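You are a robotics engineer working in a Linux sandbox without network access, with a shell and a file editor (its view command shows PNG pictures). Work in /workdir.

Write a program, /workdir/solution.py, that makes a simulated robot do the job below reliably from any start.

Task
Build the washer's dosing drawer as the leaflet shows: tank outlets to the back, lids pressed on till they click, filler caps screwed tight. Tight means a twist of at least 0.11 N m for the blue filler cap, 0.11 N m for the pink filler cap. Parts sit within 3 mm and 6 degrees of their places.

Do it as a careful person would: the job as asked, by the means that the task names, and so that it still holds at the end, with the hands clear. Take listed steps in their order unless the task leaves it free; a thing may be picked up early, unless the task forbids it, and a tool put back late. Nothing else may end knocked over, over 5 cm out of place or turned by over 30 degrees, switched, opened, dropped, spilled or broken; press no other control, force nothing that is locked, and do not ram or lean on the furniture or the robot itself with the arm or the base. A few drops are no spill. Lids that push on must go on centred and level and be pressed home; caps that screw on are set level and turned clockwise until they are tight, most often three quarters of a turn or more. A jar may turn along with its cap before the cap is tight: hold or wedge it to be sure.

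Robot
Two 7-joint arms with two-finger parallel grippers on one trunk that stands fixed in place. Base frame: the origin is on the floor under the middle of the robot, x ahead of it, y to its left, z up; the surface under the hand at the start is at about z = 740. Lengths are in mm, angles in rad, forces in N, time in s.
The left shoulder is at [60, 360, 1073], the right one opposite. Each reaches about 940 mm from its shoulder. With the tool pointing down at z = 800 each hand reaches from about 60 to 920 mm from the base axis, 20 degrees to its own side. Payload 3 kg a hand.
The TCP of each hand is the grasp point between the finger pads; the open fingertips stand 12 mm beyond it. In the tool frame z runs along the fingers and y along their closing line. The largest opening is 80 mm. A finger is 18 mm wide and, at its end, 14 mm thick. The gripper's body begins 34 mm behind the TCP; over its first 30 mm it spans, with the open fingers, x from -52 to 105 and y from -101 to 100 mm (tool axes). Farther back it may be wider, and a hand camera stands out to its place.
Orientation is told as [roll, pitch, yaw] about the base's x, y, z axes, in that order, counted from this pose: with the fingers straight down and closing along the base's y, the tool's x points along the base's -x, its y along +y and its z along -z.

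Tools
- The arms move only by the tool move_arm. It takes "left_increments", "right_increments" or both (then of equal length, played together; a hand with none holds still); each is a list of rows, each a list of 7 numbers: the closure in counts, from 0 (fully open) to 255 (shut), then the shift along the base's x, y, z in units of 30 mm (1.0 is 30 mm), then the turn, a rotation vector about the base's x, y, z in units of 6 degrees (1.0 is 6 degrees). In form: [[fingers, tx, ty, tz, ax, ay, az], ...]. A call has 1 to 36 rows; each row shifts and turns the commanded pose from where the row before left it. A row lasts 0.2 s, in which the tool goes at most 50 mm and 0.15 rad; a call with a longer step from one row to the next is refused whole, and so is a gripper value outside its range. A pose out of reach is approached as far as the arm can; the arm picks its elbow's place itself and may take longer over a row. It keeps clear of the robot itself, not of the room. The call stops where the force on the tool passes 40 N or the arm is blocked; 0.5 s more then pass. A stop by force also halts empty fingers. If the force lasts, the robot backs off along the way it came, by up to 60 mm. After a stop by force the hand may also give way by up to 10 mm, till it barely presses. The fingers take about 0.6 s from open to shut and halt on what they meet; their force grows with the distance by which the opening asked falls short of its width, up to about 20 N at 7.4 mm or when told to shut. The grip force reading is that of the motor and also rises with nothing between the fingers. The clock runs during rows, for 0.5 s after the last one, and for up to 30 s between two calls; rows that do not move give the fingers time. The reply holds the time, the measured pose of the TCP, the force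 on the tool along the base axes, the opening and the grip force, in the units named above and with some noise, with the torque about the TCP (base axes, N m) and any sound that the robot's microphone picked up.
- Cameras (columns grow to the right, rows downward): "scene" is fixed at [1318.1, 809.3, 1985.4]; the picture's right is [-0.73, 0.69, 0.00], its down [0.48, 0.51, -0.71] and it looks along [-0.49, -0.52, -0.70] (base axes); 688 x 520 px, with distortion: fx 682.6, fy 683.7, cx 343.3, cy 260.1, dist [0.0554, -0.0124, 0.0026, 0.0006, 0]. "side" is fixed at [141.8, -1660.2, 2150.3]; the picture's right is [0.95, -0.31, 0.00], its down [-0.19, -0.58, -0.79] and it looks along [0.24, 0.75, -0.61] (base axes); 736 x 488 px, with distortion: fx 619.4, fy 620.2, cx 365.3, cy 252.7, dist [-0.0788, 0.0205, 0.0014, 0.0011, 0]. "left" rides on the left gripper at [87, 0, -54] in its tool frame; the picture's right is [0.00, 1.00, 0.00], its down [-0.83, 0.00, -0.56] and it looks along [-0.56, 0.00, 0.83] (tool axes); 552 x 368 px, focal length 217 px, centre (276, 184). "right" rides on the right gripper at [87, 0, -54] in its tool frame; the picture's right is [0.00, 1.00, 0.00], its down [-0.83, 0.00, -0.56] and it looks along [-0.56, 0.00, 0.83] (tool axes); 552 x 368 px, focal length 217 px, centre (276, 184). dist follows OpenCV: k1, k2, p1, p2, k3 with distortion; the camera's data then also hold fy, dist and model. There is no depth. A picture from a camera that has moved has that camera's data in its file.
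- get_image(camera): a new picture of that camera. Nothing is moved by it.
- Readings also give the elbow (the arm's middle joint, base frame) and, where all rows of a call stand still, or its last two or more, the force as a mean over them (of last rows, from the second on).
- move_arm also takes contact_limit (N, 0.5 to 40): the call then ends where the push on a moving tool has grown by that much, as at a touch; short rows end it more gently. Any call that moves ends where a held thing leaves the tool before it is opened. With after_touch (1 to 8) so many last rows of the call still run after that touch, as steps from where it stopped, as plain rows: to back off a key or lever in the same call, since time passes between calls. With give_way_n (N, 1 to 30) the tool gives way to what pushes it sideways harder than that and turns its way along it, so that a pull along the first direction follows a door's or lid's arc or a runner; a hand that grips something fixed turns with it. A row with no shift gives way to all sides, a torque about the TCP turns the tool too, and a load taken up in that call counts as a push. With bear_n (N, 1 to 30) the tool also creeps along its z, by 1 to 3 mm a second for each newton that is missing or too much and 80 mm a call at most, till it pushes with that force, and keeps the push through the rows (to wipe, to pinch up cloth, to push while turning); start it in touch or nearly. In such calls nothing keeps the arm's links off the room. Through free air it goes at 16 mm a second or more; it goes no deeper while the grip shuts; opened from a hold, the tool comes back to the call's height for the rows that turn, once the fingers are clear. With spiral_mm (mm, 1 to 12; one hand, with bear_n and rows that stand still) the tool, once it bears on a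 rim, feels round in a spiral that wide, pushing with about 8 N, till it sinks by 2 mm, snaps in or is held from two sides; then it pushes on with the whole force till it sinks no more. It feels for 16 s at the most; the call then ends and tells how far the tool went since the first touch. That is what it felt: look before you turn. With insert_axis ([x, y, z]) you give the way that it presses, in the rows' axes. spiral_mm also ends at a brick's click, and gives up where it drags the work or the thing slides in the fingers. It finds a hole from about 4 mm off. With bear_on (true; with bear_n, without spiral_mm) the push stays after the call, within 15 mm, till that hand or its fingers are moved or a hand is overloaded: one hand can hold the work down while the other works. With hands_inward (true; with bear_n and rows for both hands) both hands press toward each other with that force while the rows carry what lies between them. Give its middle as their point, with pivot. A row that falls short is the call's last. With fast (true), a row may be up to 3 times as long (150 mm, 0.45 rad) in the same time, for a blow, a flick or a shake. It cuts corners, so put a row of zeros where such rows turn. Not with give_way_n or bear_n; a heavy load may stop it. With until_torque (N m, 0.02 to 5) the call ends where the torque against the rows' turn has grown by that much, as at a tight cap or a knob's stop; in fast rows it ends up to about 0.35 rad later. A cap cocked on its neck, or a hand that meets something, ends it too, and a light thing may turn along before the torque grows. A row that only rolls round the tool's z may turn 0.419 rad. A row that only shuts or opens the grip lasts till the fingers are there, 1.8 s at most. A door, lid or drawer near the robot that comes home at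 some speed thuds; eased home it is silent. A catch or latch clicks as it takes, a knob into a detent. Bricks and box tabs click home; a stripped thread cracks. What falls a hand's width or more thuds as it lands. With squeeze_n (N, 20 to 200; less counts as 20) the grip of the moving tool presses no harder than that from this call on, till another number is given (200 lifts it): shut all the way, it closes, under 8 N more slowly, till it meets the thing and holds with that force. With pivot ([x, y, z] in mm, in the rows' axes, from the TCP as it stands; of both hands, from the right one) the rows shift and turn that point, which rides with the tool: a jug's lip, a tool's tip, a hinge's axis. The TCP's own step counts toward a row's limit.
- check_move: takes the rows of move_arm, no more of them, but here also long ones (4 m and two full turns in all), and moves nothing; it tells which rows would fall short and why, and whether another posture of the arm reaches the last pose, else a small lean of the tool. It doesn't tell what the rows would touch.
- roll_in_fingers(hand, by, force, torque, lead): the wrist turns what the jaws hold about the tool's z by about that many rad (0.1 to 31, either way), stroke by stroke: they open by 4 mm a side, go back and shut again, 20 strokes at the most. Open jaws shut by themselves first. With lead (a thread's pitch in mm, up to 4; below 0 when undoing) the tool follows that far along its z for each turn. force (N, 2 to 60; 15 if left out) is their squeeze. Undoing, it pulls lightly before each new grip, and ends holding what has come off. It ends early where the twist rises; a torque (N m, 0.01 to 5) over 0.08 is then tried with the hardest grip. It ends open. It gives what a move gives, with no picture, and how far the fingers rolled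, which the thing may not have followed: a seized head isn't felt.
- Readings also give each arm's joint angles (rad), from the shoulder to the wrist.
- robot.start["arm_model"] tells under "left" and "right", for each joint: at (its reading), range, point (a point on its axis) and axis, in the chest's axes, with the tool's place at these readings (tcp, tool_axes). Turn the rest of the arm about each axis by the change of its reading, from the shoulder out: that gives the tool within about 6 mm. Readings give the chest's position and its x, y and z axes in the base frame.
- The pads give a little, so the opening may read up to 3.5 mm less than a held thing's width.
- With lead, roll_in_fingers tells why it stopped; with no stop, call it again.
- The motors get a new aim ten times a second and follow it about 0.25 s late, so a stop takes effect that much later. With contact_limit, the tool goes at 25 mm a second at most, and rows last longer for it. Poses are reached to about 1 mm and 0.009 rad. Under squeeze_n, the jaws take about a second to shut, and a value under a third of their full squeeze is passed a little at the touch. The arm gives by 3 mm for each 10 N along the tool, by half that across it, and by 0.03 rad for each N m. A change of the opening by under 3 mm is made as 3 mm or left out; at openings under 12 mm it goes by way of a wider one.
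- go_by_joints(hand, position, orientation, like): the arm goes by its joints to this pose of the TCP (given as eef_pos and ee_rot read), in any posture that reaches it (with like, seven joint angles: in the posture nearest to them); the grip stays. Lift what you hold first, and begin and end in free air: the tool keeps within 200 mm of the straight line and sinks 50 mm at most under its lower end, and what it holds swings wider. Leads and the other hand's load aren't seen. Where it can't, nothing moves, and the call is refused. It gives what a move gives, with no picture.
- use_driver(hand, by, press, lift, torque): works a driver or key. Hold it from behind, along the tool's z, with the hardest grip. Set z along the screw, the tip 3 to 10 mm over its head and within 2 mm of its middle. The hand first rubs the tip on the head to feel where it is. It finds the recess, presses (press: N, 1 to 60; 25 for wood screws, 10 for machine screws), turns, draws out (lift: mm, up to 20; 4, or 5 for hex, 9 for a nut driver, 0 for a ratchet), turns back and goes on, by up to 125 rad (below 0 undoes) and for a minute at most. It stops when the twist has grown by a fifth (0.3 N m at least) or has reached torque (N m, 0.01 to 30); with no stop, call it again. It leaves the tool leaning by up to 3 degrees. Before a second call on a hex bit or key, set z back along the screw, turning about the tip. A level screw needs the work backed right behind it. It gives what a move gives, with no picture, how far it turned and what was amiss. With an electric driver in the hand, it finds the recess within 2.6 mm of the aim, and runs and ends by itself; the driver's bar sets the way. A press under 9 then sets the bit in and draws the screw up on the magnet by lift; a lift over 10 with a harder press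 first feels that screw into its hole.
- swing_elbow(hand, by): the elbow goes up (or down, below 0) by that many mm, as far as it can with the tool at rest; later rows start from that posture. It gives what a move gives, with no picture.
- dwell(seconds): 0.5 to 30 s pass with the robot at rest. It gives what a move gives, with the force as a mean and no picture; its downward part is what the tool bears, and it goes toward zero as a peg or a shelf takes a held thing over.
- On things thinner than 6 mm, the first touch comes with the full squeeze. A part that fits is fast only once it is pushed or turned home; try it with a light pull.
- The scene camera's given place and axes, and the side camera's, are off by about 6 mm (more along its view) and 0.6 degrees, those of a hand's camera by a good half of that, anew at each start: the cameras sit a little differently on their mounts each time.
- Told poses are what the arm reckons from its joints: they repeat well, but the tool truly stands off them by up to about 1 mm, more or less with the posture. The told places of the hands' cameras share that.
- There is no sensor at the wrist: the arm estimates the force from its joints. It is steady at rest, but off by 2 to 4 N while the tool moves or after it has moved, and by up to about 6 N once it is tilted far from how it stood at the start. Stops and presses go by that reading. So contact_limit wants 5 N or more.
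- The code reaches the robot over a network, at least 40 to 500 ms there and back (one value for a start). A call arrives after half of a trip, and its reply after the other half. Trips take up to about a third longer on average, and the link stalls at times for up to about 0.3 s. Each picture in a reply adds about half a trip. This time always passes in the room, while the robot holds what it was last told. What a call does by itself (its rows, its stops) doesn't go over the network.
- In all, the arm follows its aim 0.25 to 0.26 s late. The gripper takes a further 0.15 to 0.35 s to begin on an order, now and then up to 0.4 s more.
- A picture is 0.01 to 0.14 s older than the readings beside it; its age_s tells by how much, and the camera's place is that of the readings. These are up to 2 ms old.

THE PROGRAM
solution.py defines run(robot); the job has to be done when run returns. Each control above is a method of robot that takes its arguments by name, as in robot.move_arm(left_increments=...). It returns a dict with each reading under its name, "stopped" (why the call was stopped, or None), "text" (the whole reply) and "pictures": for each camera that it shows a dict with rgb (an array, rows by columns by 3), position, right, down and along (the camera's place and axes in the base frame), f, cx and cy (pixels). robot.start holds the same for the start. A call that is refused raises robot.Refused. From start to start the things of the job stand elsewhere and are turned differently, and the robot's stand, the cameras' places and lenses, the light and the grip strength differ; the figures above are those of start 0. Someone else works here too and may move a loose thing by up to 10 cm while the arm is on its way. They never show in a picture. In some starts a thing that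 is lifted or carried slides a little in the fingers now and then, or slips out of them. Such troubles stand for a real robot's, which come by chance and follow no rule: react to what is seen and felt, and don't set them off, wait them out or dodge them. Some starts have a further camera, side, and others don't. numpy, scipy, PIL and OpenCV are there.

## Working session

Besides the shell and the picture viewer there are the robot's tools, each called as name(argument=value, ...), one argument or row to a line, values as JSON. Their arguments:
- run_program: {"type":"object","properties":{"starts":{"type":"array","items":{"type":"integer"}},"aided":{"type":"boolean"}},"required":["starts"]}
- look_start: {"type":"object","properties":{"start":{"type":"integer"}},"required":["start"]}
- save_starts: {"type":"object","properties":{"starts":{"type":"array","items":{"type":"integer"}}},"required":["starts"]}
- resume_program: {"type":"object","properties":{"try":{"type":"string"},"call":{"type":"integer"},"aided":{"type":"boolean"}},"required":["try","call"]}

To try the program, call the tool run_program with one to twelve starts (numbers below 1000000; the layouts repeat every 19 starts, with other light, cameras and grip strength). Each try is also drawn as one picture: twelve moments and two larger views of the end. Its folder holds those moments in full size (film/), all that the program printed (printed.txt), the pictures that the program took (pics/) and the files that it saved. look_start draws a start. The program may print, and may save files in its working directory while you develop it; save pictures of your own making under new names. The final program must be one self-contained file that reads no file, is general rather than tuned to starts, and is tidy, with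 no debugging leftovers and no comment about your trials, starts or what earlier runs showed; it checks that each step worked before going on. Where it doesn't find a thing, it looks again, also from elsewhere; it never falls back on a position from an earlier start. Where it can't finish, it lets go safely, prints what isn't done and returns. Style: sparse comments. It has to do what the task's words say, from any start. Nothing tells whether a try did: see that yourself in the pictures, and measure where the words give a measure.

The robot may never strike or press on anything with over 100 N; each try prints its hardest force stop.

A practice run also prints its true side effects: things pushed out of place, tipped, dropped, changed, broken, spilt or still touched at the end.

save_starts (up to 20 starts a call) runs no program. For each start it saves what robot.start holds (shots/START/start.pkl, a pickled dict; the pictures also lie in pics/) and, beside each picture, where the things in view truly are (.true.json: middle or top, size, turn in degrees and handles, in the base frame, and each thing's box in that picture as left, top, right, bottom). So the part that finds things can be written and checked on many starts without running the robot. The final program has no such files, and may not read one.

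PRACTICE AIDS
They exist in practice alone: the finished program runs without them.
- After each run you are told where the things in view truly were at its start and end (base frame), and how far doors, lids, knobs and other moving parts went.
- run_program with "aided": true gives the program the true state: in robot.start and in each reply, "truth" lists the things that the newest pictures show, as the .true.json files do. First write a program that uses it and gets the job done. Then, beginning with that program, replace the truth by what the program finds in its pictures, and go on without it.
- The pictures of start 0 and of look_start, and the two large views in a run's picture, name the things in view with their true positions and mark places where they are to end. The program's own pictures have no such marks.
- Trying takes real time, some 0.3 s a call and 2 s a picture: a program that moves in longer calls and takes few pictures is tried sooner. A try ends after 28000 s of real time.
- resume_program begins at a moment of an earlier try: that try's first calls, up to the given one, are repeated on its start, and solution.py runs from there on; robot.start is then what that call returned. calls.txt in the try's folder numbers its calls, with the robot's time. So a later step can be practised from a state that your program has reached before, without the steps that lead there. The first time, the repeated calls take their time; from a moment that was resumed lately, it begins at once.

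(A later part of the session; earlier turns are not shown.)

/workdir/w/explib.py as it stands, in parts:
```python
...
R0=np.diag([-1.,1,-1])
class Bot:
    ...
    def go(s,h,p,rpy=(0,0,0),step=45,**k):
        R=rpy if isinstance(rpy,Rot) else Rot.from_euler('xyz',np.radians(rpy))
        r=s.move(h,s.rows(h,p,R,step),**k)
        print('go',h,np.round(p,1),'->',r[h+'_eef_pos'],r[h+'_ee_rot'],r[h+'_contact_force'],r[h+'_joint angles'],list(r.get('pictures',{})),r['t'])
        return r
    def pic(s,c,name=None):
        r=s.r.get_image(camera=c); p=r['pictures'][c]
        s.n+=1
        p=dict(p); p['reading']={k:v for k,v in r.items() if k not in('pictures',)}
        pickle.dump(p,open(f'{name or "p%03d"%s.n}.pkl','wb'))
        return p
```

run_program(
  starts=[0],
)

```text
start 0: the program ran to its end; ended at 16 s after 16 calls; force stops 0; side effects: none; picture: runs/003_start0/film.png
truly, at the start (base frame, mm): drawer tub middle [644.0, -12.0, 758.0], turned 37.0 degrees; blue tank middle [573.0, 196.0, 774.0], turned -92.0 degrees; filter tube middle [518.0, 364.0, 768.0], turned -92.0 degrees; level float middle [575.0, 358.0, 752.0], turned -92.0 degrees; pink tank middle [579.0, -232.0, 774.0], turned -92.0 degrees; filter tube middle [513.0, -395.0, 768.0], turned -92.0 degrees; level float middle [570.0, -393.0, 752.0], turned -92.0 degrees; gel flap middle [697.0, -254.0, 768.0], turned -92.0 degrees; drawer front middle [700.0, 270.0, 779.0], turned -92.0 degrees; blue tank lid middle [568.0, 282.0, 755.0], turned -92.0 degrees; blue filler cap middle [638.0, 356.0, 751.0], turned -92.0 degrees; pink tank lid middle [632.0, -335.0, 755.0], turned 89.0 degrees; pink filler cap middle [633.0, -396.0, 751.0], turned -92.0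 degrees; softener parts tray middle [611.0, -311.0, 748.0], turned -92.0 degrees; detergent parts tray middle [610.0, 273.0, 746.0], turned -92.0 degrees
truly, at the end (base frame, mm): drawer tub middle [644.0, -12.0, 758.0], turned 37.0 degrees; blue tank middle [573.0, 196.0, 774.0], turned -92.0 degrees; filter tube middle [518.0, 364.0, 768.0], turned -92.0 degrees; level float middle [575.0, 358.0, 752.0], turned -92.0 degrees; pink tank middle [579.0, -232.0, 774.0], turned -92.0 degrees; filter tube middle [513.0, -395.0, 768.0], turned -92.0 degrees; level float middle [570.0, -393.0, 752.0], turned -92.0 degrees; gel flap middle [697.0, -254.0, 768.0], turned -92.0 degrees; drawer front middle [700.0, 270.0, 779.0], turned -92.0 degrees; blue tank lid middle [568.0, 282.0, 755.0], turned -92.0 degrees; blue filler cap middle [638.0, 356.0, 751.0], turned -92.0 degrees; pink tank lid middle [632.0, -335.0, 755.0], turned 89.0 degrees; pink filler cap middle [633.0, -396.0, 751.0], turned -92.0 degrees; softener parts tray middle [611.0, -311.0, 748.0], turned -92.0 degrees; detergent parts tray middle [610.0, 273.0, 746.0], turned -92.0 degrees; drawer leaflet middle [965.0, -5.0, 873.0], turned -77.0 degrees
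go right [ 560 -380 1050] -> [559.9, -380.1, 1050.1] [0.002, -0.002, 0.002] [0.1, 0.6, 1.5] [-0.003, -0.119, -0.037, 2.264, -0.002, 0.993, -0.04] [] 1.2
go left [ 760  -40 1000] -> [759.4, -39.2, 1000.4] [0.0, -0.437, 0.211] [-0.1, 1.1, 0.9] [0.552, 0.749, 0.023, 1.241, -0.417, 0.876, 1.002] [] 3.4
t: 3.4
left_eef_pos: [759.4, -39.2, 1000.4]
left_ee_rot: [0.0, -0.437, 0.211]
left_contact_force: [-0.1, 1.1, 0.9]
left_wrist_torque: [0.01, -0.04, -0.02]
left_opening: 80.0
left_gripper_force: 0.0
left_joint angles: [0.552, 0.749, 0.023, 1.241, -0.417, 0.876, 1.002]
left_elbow: [292.9, 214.0, 1248.8]
right_eef_pos: [559.8, -379.7, 1050.5]
right_ee_rot: [0.0, 0.0, 0.0]
right_contact_force: [0.4, -0.6, 0.7]
right_wrist_torque: [-0.01, 0.1, 0.1]
right_opening: 80.0
right_gripper_force: 0.0
right_joint angles: [-0.003, -0.117, -0.037, 2.262, -0.005, 0.997, -0.037]
right_elbow: [105.1, -363.1, 1395.9]
left joints allow a turn about the tool's z of: [4.887, -1.396]
chest position: [-0.3, 0.2, 1073.1]
chest axes: [[1.0, -0.0001, 0.0002], [0.0001, 1.0, -0.0002], [-0.0002, 0.0002, 1.0]]
dict_keys(['stopped', 'text', 'taken'])
go left [828.  60. 985.] -> [828.5, 58.1, 985.3] [-0.003, -0.436, 0.208] [1.2, 0.6, 2.3] [0.393, 0.822, 0.026, 1.168, -0.361, 0.819, 0.819] [] 4.9
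go left [778.  60. 900.] -> [777.2, 60.5, 899.9] [-0.003, -0.44, 0.208] [1.0, 0.5, -0.4] [0.443, 0.759, -0.031, 1.499, -0.44, 0.565, 0.969] [] 6.5
go left [850. -50. 985.] -> [835.4, -25.9, 967.4] [0.004, -0.433, 0.211] [-0.4, -0.6, 2.0] [0.513, 1.225, 0.007, 0.485, -0.323, 1.121, 0.822] [] 8.7
go left [800. -50. 900.] -> [800.9, -49.5, 901.1] [-0.005, -0.442, 0.217] [-2.1, 1.5, 0.8] [0.557, 1.061, -0.014, 0.946, -0.387, 0.843, 0.984] [] 10.2
go left [ 870. -150.  985.] -> [812.6, -69.7, 915.9] [-0.002, -0.436, 0.213] [-2.2, 1.8, 2.0] [0.572, 1.306, 0.003, 0.464, -0.347, 1.077, 0.906] [] 11.7
go left [ 820. -150.  900.] -> [812.0, -70.8, 915.4] [-0.003, -0.436, 0.213] [-1.0, 0.7, 1.6] [0.581, 1.292, -0.021, 0.494, -0.325, 1.061, 0.908] [] 13.2
go left [ 700  100 1000] -> [700.2, 99.1, 1000.1] [-0.002, 0.002, -0.004] [-0.7, 1.1, 0.4] [0.216, 0.511, 0.211, 1.545, -0.113, 1.1, 0.449] [] 16.4
```

```bash
cd /workdir; ls -R runs/003_start0; cat runs/003_start0/calls.txt; python3 -c "
import cv2,glob,numpy as np,pickle
fs=sorted(glob.glob('runs/003_start0/p0*.pkl'))
ims=[pickle.load(open(f,'rb'))['rgb'][::-1,::-1] for f in fs]
print(pickle.load(open(fs[0],'rb'))['reading'])
ims=[cv2.resize(i,None,fx=1.75,fy=1.75,interpolation=cv2.INTER_CUBIC) for i in ims]
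cv2.imwrite('w/a.png',np.vstack([np.hstack(ims[0:2]),np.hstack(ims[2:4])])[...,::-1])
"
```

```text
runs/003_start0:
calls.txt
film
film.png
p001.pkl
p002.pkl
p003.pkl
p004.pkl
p005.pkl
p006.pkl
p007.pkl
pics
printed.txt
solution.py

runs/003_start0/film:
00_0s.png
01_0s.png
02_5s.png
03_5s.png
04_5s.png
05_10s.png
06_10s.png
07_16s.png
08_16s.png
09_16s.png
10_16s.png
11_16s.png

runs/003_start0/pics:
000_left.json
000_left.png
000_right.json
000_right.png
000_scene.json
000_scene.png
000_side.json
000_side.png
003_left.json
003_left.png
005_left.json
005_left.png
008_left.json
008_left.png
010_left.json
010_left.png
013_left.json
013_left.png
015_left.json
015_left.png
017_left.json
017_left.png
1 1.2 s move_arm
2 3.4 s move_arm
3 3.5 s get_image
4 4.9 s move_arm
5 5.1 s get_image
6 6.5 s move_arm
7 6.7 s get_image
8 8.7 s move_arm
9 8.9 s get_image
10 10.2 s move_arm
11 10.4 s get_image
12 11.7 s move_arm
13 11.9 s get_image
14 13.2 s move_arm
15 13.4 s get_image
16 16.4 s move_arm
{'stopped': None, 'text': 'taken', 'taken': ''}
```

View /workdir/w/a.png

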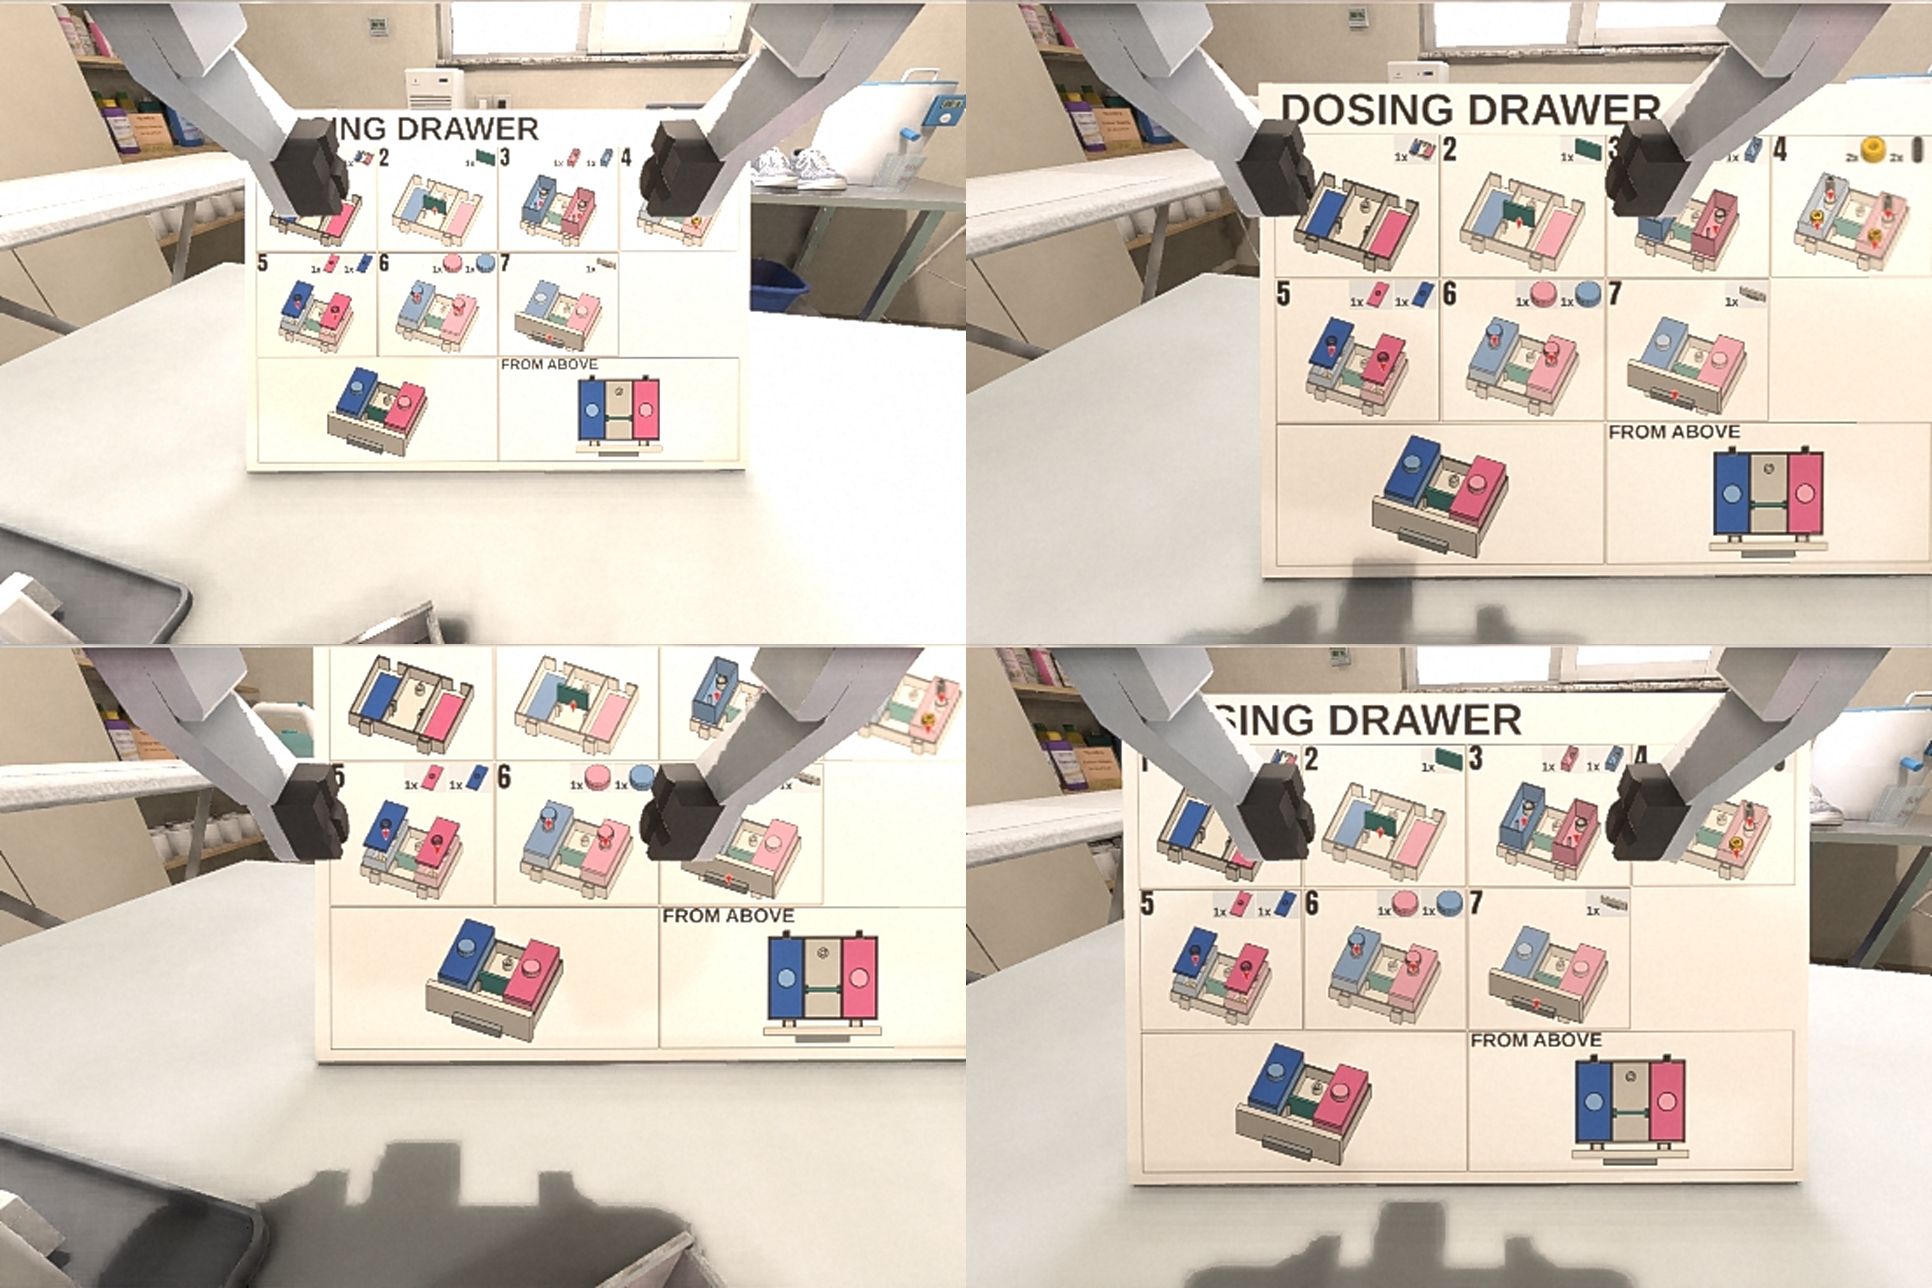

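```bash
cd /workdir; cat w/explib.py > solution.py; cat >> solution.py <<'E'
def run(robot):
    b=Bot(robot)
    b.go('right',[520,-400,1050])
    b.go('left',[650,100,1000],(0,0,-90))
    b.go('left',[650,100,1000],(0,0,-167))
    R=Rot.from_euler('z',13,degrees=True)*Rot.from_euler('y',-85,degrees=True)*Rot.from_euler('z',-180,degrees=True)
    b.go('left',[800,60,950],R)
    c=np.array([965,-5,873.]); t=np.array([np.cos(np.radians(103)),np.sin(np.radians(103)),0]); h=np.array([-t[1],t[0],0])
    up=np.array([0,0,1.])*np.cos(np.radians(25))-h*np.sin(np.radians(25))
    M=R.as_matrix()@R0
    cam=M@np.array([87,0,-54.]); al=M@np.array([-.56,0,.83])
    for a,u in ((140,70),(45,70),(-45,70),(-140,70),(-45,-10),(45,-10),(140,-10),(100,-80),(-100,-80)):
        P=c+t*a+up*u-al*135-cam
        b.go('left',P,R); b.pic('left')
    b.go('left',[800,60,950],R)
E
```

```text
(no output)
```

run_program(
  starts=[0],
)

```text
start 0: the program ran to its end; ended at 28 s after 23 calls; force stops 1, the hardest at 40 N; side effects: none; picture: runs/004_start0/film.png
truly, at the start (base frame, mm): drawer tub middle [644.0, -12.0, 758.0], turned 37.0 degrees; blue tank middle [573.0, 196.0, 774.0], turned -92.0 degrees; filter tube middle [518.0, 364.0, 768.0], turned -92.0 degrees; level float middle [575.0, 358.0, 752.0], turned -92.0 degrees; pink tank middle [579.0, -232.0, 774.0], turned -92.0 degrees; filter tube middle [513.0, -395.0, 768.0], turned -92.0 degrees; level float middle [570.0, -393.0, 752.0], turned -92.0 degrees; gel flap middle [697.0, -254.0, 768.0], turned -92.0 degrees; drawer front middle [700.0, 270.0, 779.0], turned -92.0 degrees; blue tank lid middle [568.0, 282.0, 755.0], turned -92.0 degrees; blue filler cap middle [638.0,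 356.0, 751.0], turned -92.0 degrees; pink tank lid middle [632.0, -335.0, 755.0], turned 89.0 degrees; pink filler cap middle [633.0, -396.0, 751.0], turned -92.0 degrees; softener parts tray middle [611.0, -311.0, 748.0], turned -92.0 degrees; detergent parts tray middle [610.0, 273.0, 746.0], turned -92.0 degrees
truly, at the end (base frame, mm): drawer tub middle [645.0, -42.0, 758.0], turned 29.0 degrees; blue tank middle [573.0, 196.0, 774.0], turned -92.0 degrees; filter tube middle [518.0, 364.0, 768.0], turned -92.0 degrees; level float middle [575.0, 358.0, 752.0], turned -92.0 degrees; pink tank middle [579.0, -232.0, 774.0], turned -92.0 degrees; filter tube middle [513.0, -395.0, 768.0], turned -92.0 degrees; level float middle [570.0, -393.0, 752.0], turned -92.0 degrees; gel flap middle [697.0, -254.0, 768.0], turned -92.0 degrees; drawer front middle [700.0, 270.0, 779.0], turned -92.0 degrees; blue tank lid middle [568.0, 282.0, 755.0], turned -92.0 degrees; blue filler cap middle [638.0, 356.0, 751.0], turned -92.0 degrees; pink tank lid middle [632.0, -335.0, 755.0], turned 89.0 degrees; pink filler cap middle [633.0, -396.0, 751.0], turned -92.0 degrees; drawer leaflet middle [965.0, -5.0, 873.0], turned -77.0 degrees; softener parts tray middle [611.0, -311.0, 748.0], turned -92.0 degrees; detergent parts tray middle [610.0, 273.0, 746.0], turned -92.0 degrees
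go right [ 520 -400 1050] -> [519.2, -399.7, 1050.2] [0.004, -0.003, 0.001] [-0.6, 0.5, 1.1] [-0.023, -0.237, -0.063, 2.391, -0.014, 0.984, -0.077] [] 1.4
go left [ 650  100 1000] -> [650.2, 99.8, 1000.2] [-0.002, -0.002, -1.573] [-1.3, 0.2, 1.9] [0.169, 0.37, 0.276, 1.77, -0.113, 1.019, -1.087] [] 4.6
go left [ 650  100 1000] -> [650.1, 100.2, 1000.5] [0.002, -0.002, -2.92] [-0.3, 1.9, -0.7] [0.003, 0.393, 0.464, 1.768, -0.199, 1.028, -2.379] [] 7.3
go left [800  60 950] -> [799.6, 60.5, 949.6] [0.147, 1.483, -2.77] [-2.5, 2.5, 2.5] [0.634, 0.761, -0.166, 1.581, -2.114, 0.871, -0.578] [] 11.0
go left [905.  124.8 930.1] -> [905.9, 123.9, 929.9] [0.005, 1.487, -2.909] [0.7, 2.1, 1.8] [0.452, 1.044, -0.185, 1.131, -2.124, 0.67, -0.66] [] 13.0
go left [926.4  32.3 930.1] -> [925.8, 32.7, 930.1] [-0.075, 1.48, -2.99] [-1.5, 3.3, 3.0] [0.431, 1.433, -0.017, 0.476, -1.84, 0.679, -1.147] [] 14.9
go left [946.6 -55.4 930.1] -> [925.5, 31.2, 930.5] [-0.072, 1.482, -2.986] [-0.5, 3.1, 3.5] [0.426, 1.464, 0.0, 0.424, -1.834, 0.677, -1.176] [] 16.3
go left [ 968.  -148.   930.1] -> [925.0, 29.4, 930.8] [-0.072, 1.482, -2.988] [-1.4, 2.8, 3.2] [0.422, 1.454, 0.028, 0.44, -1.864, 0.686, -1.171] [] 17.7
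go left [913.7 -63.  857.6] -> [924.1, 27.5, 929.3] [-0.07, 1.482, -2.988] [-1.1, 2.7, 4.2] [0.424, 1.468, 0.035, 0.422, -1.866, 0.688, -1.18] [] 19.4
go left [893.4  24.7 857.6] -> [892.8, 25.1, 858.2] [0.023, 1.487, -2.888] [-0.7, 1.7, 1.6] [0.489, 1.351, -0.045, 0.766, -2.002, 0.789, -0.86] [] 21.1
go left [872.1 117.2 857.6] -> [872.2, 117.3, 857.3] [-0.026, 1.487, -2.948] [1.1, 2.7, 1.9] [0.503, 1.084, -0.188, 1.243, -2.201, 0.778, -0.513] [] 22.7
STOP stopped in row 2 (left hand): the force on the tool passed its limit at 40 N (the readings are from after the stop); the commanded pose is now the measured one
go left [852.2  71.6 794.2] -> [856.3, 79.3, 805.5] [0.024, 1.469, -2.885] [-2.2, 1.6, 5.9] [0.534, 1.206, -0.15, 1.148, -2.129, 0.838, -0.552] [] 24.2
STOP stopped in row 3 (left hand): the arm was blocked (forearm on something outside); the commanded pose is now the measured one
go left [ 897.2 -123.3  794.2] -> [874.5, 3.5, 809.1] [0.056, 1.466, -2.848] [-0.9, 2.9, 1.1] [0.522, 1.485, -0.038, 0.642, -1.951, 0.819, -0.887] [] 26.0
go left [800  60 950] -> [800.6, 60.2, 947.4] [0.021, 1.478, -2.901] [-0.7, 1.8, 1.5] [0.649, 0.766, -0.19, 1.578, -2.107, 0.852, -0.581] [] 28.0
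```

```bash
cd /workdir; python3 -c "
import cv2,glob,numpy as np,pickle
fs=sorted(glob.glob('runs/004_start0/p0*.pkl'))
ims=[pickle.load(open(f,'rb'))['rgb'] for f in fs]
ims=[cv2.resize(i[:250,90:460],None,fx=2.6,fy=2.6,interpolation=cv2.INTER_CUBIC) for i in ims]
cv2.imwrite('w/a.png',np.vstack([np.hstack(ims[0:2]),np.hstack([ims[6],ims[5]])])[...,::-1])
"
```

```text
(no output)
```

View /workdir/w/a.png

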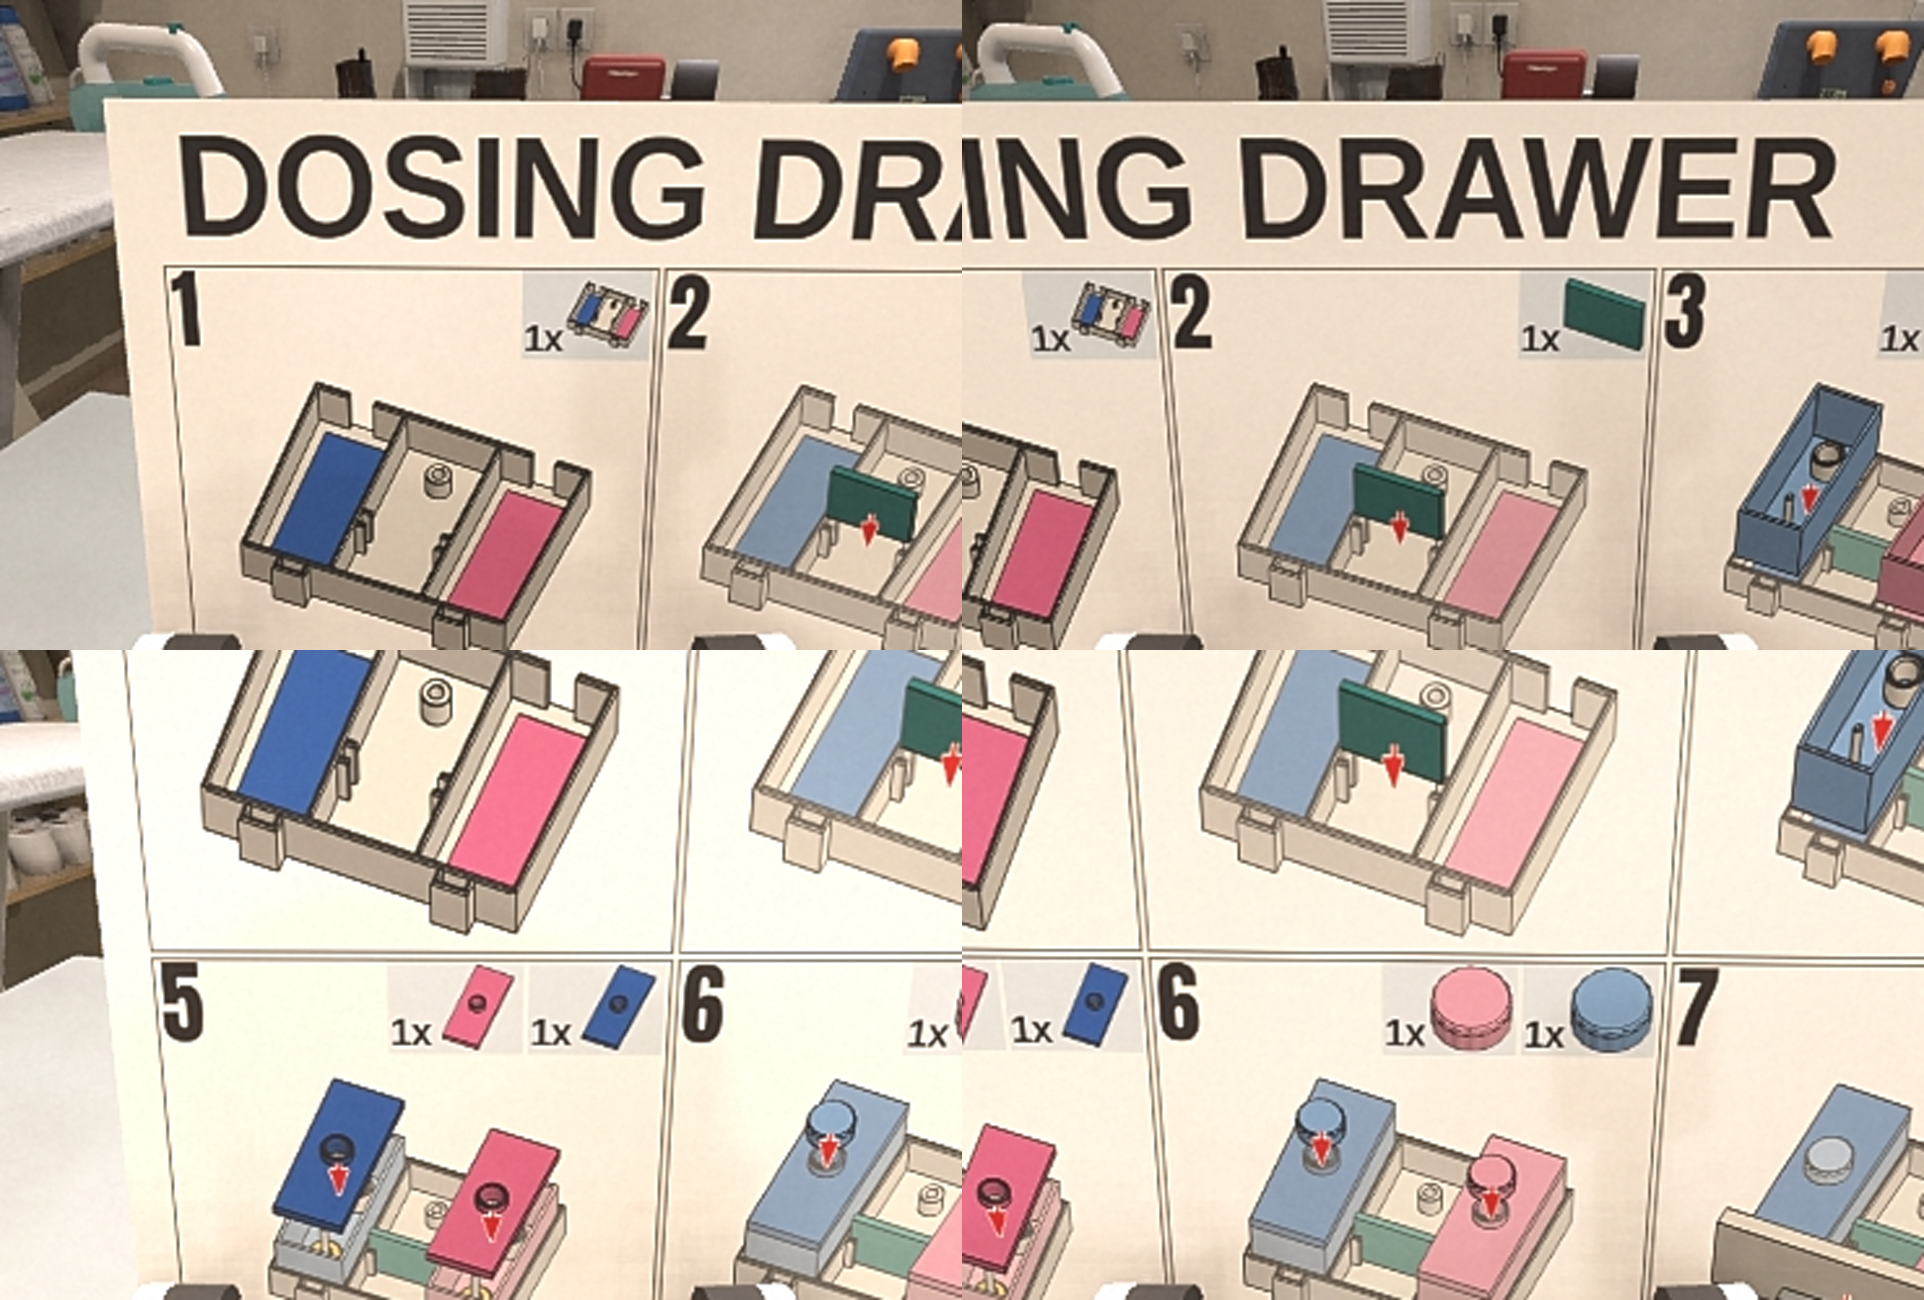

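```bash
cd /workdir; cat w/explib.py > solution.py; cat >> solution.py <<'E'
def look(b,h,target,dist,rpy,name):
    R=Rot.from_euler('xyz',np.radians(rpy))
    M=R.as_matrix()@R0
    cam=M@np.array([87,0,-54.]); al=M@np.array([-.56,0,.83])
    d=M@np.array([-.56+.83*0.25,0,.83+.56*0.25]); d/=np.linalg.norm(d)
    P=np.array(target)-d*dist-cam
    b.go(h,P,R); b.pic(h,name)
def run(robot):
    b=Bot(robot)
    b.go('left',[520,400,1050])
    b.go('right',[650,-150,1000],(0,0,90))
    b.go('right',[650,-150,1000],(0,0,185))
    R=Rot.from_euler('z',13,degrees=True)*Rot.from_euler('y',-85,degrees=True)*Rot.from_euler('z',-180,degrees=True)
    b.go('right',[800,-120,950],R)
    c=np.array([965,-5,873.]); t=np.array([np.cos(np.radians(103)),np.sin(np.radians(103)),0]); h=np.array([-t[1],t[0],0])
    up=np.array([0,0,1.])*np.cos(np.radians(25))-h*np.sin(np.radians(25))
    M=R.as_matrix()@R0
    cam=M@np.array([87,0,-54.]); al=M@np.array([-.56,0,.83])
    for a,u in ((-130,25),(-70,-10)):
        P=c+t*a+up*u-al*135-cam
        b.go('right',P,R); b.pic('right')
    b.go('right',[800,-120,950],R)
    b.go('right',[650,-150,1000],(0,0,185))
    b.go('right',[650,-150,1000],(0,0,90))
    for yaw in (127,37,-53):
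        look(b,'right',[644,-12,765],170,(0,0,yaw),f'tub{yaw}')
    b.go('right',[650,-150,950],(0,0,0))
    for yaw in (-2,88,178):
        look(b,'right',[579,-232,790],140,(0,0,yaw),f'tank{yaw}')
        look(b,'right',[570,-393,760],140,(0,0,yaw),f'small{yaw}')
        look(b,'right',[660,-300,760],140,(0,0,yaw),f'lid{yaw}')
    b.go('right',[550,-400,1000],(0,0,90))
    for yaw in (-2,-92,-182):
        look(b,'left',[700,270,790],170,(0,0,yaw),f'front{yaw}')
E
```

```text
(no output)
```

run_program(
  starts=[0],
)

```text
start 0: the program ran to its end; ended at 63 s after 43 calls; force stops 0; side effects: none; picture: runs/005_start0/film.png
truly, at the start (base frame, mm): drawer tub middle [644.0, -12.0, 758.0], turned 37.0 degrees; blue tank middle [573.0, 196.0, 774.0], turned -92.0 degrees; filter tube middle [518.0, 364.0, 768.0], turned -92.0 degrees; level float middle [575.0, 358.0, 752.0], turned -92.0 degrees; pink tank middle [579.0, -232.0, 774.0], turned -92.0 degrees; filter tube middle [513.0, -395.0, 768.0], turned -92.0 degrees; level float middle [570.0, -393.0, 752.0], turned -92.0 degrees; gel flap middle [697.0, -254.0, 768.0], turned -92.0 degrees; drawer front middle [700.0, 270.0, 779.0], turned -92.0 degrees; blue tank lid middle [568.0, 282.0, 755.0], turned -92.0 degrees; blue filler cap middle [638.0, 356.0, 751.0], turned -92.0 degrees; pink tank lid middle [632.0, -335.0, 755.0], turned 89.0 degrees; pink filler cap middle [633.0, -396.0, 751.0], turned -92.0 degrees; softener parts tray middle [611.0, -311.0, 748.0], turned -92.0 degrees; detergent parts tray middle [610.0, 273.0, 746.0], turned -92.0 degrees
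truly, at the end (base frame, mm): drawer tub middle [644.0, -12.0, 758.0], turned 37.0 degrees; blue tank middle [573.0, 196.0, 774.0], turned -92.0 degrees; filter tube middle [518.0, 364.0, 768.0], turned -92.0 degrees; level float middle [575.0, 358.0, 752.0], turned -92.0 degrees; pink tank middle [579.0, -232.0, 774.0], turned -92.0 degrees; filter tube middle [513.0, -395.0, 768.0], turned -92.0 degrees; level float middle [570.0, -393.0, 752.0], turned -92.0 degrees; gel flap middle [697.0, -254.0, 768.0], turned -92.0 degrees; drawer front middle [700.0, 270.0, 779.0], turned -92.0 degrees; blue tank lid middle [568.0, 282.0, 755.0], turned -92.0 degrees; blue filler cap middle [638.0, 356.0, 751.0], turned -92.0 degrees; pink tank lid middle [632.0, -335.0, 755.0], turned 89.0 degrees; pink filler cap middle [633.0, -396.0, 751.0], turned -92.0 degrees; detergent parts tray middle [610.0, 273.0, 746.0], turned -92.0 degrees; softener parts tray middle [611.0, -311.0, 748.0], turned -92.0 degrees; drawer leaflet middle [965.0, -5.0, 873.0], turned -77.0 degrees
0.927, -1.293] [] 22.7
go right [667.1   5.4 870.8] -> [666.3, 5.8, 871.1] [0.005, -0.005, 0.642] [0.5, -1.7, 1.2] [0.201, 0.768, 0.426, 1.531, -0.361, 0.916, 0.096] [] 26.2
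go right [661.4 -35.1 870.8] -> [662.4, -35.5, 871.6] [0.002, 0.002, -0.923] [-0.3, 0.1, 0.3] [0.386, 0.649, 0.124, 1.662, -0.099, 0.836, 1.475] [] 29.6
go right [ 650 -150  950] -> [648.6, -150.0, 948.9] [-0.005, 0.004, 0.004] [-0.2, 0.4, 1.0] [0.093, 0.379, 0.271, 1.897, -0.131, 0.888, 0.424] [] 32.0
go right [ 618.2 -233.4  867.6] -> [618.9, -232.9, 868.5] [0.0, 0.0, -0.035] [-0.7, 0.6, 1.5] [0.005, 0.382, 0.216, 2.136, -0.134, 0.634, 0.349] [] 33.3
go right [ 609.2 -394.4  837.6] -> [609.0, -395.1, 837.6] [0.005, -0.007, -0.04] [-0.5, 1.2, 0.3] [-0.248, 0.394, 0.175, 2.224, -0.124, 0.524, 0.059] [] 35.0
go right [ 699.2 -301.4  837.6] -> [699.7, -302.1, 837.7] [-0.007, 0.005, -0.037] [-0.7, -1.4, 0.6] [-0.072, 0.609, 0.173, 1.843, -0.161, 0.709, 0.232] [] 36.6
go right [ 580.4 -192.8  867.6] -> [581.1, -192.4, 867.2] [0.003, 0.0, 1.543] [0.5, 0.2, 1.7] [-0.243, 0.375, 0.543, 2.22, -0.328, 0.625, -1.005] [] 40.0
go right [ 571.4 -353.8  837.6] -> [571.3, -354.7, 838.0] [0.0, -0.004, 1.532] [0.3, 1.3, 2.0] [-0.51, 0.354, 0.485, 2.349, -0.335, 0.501, -1.286] [] 41.8
go right [ 661.4 -260.8  837.6] -> [660.8, -260.4, 837.3] [0.005, 0.0, 1.533] [-1.7, -0.6, 1.8] [-0.281, 0.579, 0.456, 1.976, -0.391, 0.679, -1.112] [] 43.4
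go right [ 539.8 -230.6  867.6] -> [540.5, -230.2, 866.8] [-0.007, 0.0, 3.112] [1.9, -0.2, 1.3] [-0.707, 0.361, 0.927, 2.388, -0.517, 0.592, -2.487] [] 46.8
go right [ 530.8 -391.6  837.6] -> [530.2, -392.1, 838.1] [-0.002, 0.0, 3.107] [-0.9, 1.2, 1.4] [-0.967, 0.354, 0.824, 2.466, -0.564, 0.494, -2.775] [] 48.5
go right [ 620.8 -298.6  837.6] -> [621.2, -298.7, 837.0] [0.004, -0.005, 3.103] [0.0, -0.2, 0.3] [-0.641, 0.576, 0.74, 2.128, -0.635, 0.674, -2.567] [] 50.1
go right [ 550 -400 1000] -> [549.3, -399.7, 1000.5] [0.0, 0.007, 1.567] [0.0, 0.2, 0.3] [-0.831, -0.108, 0.745, 2.358, 0.087, 0.866, -1.712] [] 53.3
go left [728.9 269.  895.8] -> [728.9, 269.4, 896.5] [0.005, 0.003, -0.033] [-1.9, 0.1, 0.9] [0.14, 0.585, -0.005, 1.695, -0.002, 0.866, 0.103] [] 55.4
go left [699.  241.1 895.8] -> [698.6, 240.6, 894.7] [-0.005, 0.002, -1.608] [0.2, 1.3, 0.0] [-0.075, 0.536, 0.286, 1.812, -0.199, 0.827, -1.299] [] 58.8
go left [671.1 271.  895.8] -> [671.1, 270.5, 896.3] [-0.002, -0.005, 3.101] [-1.7, -1.4, -0.7] [-0.391, 0.506, 0.571, 1.941, -0.372, 0.806, -2.794] [] 62.1
```

```bash
cd /workdir; cat > w/mont.py <<'E'
import cv2,glob,numpy as np,pickle,sys
def load(f):
    if f.endswith('.pkl'): return pickle.load(open(f,'rb'))['rgb']
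    return cv2.imread(f)[...,::-1]
def mont(fs,cols=2,crop=None,s=2.0,out='w/a.png',label=True):
    ims=[]
    for f in fs:
        i=load(f) if isinstance(f,str) else f
        if crop: i=i[crop[1]:crop[3],crop[0]:crop[2]]
        i=cv2.resize(np.ascontiguousarray(i),None,fx=s,fy=s,interpolation=cv2.INTER_CUBIC if s>1 else cv2.INTER_AREA)
        if isinstance(f,str) and label: cv2.putText(i,f.split('/')[-1],(4,14),0,0.5,(255,255,0),1)
        ims.append(i)
    H=max(i.shape[0] for i in ims);W=max(i.shape[1] for i in ims)
    ims=[np.pad(i,((0,H-i.shape[0]),(0,W-i.shape[1]),(0,0))) for i in ims]
    while len(ims)%cols: ims.append(ims[0]*0)
    cv2.imwrite(out,np.vstack([np.hstack(ims[i:i+cols]) for i in range(0,len(ims),cols)])[...,::-1])
E
python3 -c "
import sys; sys.path.insert(0,'w')
from mont import *
d='runs/005_start0/'
mont([d+'p001.pkl',d+'p002.pkl'],2,(90,0,460,368),2.6,'w/a.png')
mont([d+'tub127.pkl',d+'tub37.pkl',d+'tub-53.pkl',d+'front-182.pkl'],2,(90,0,460,260),2.6,'w/b.png')
"
```

```text
(no output)
```

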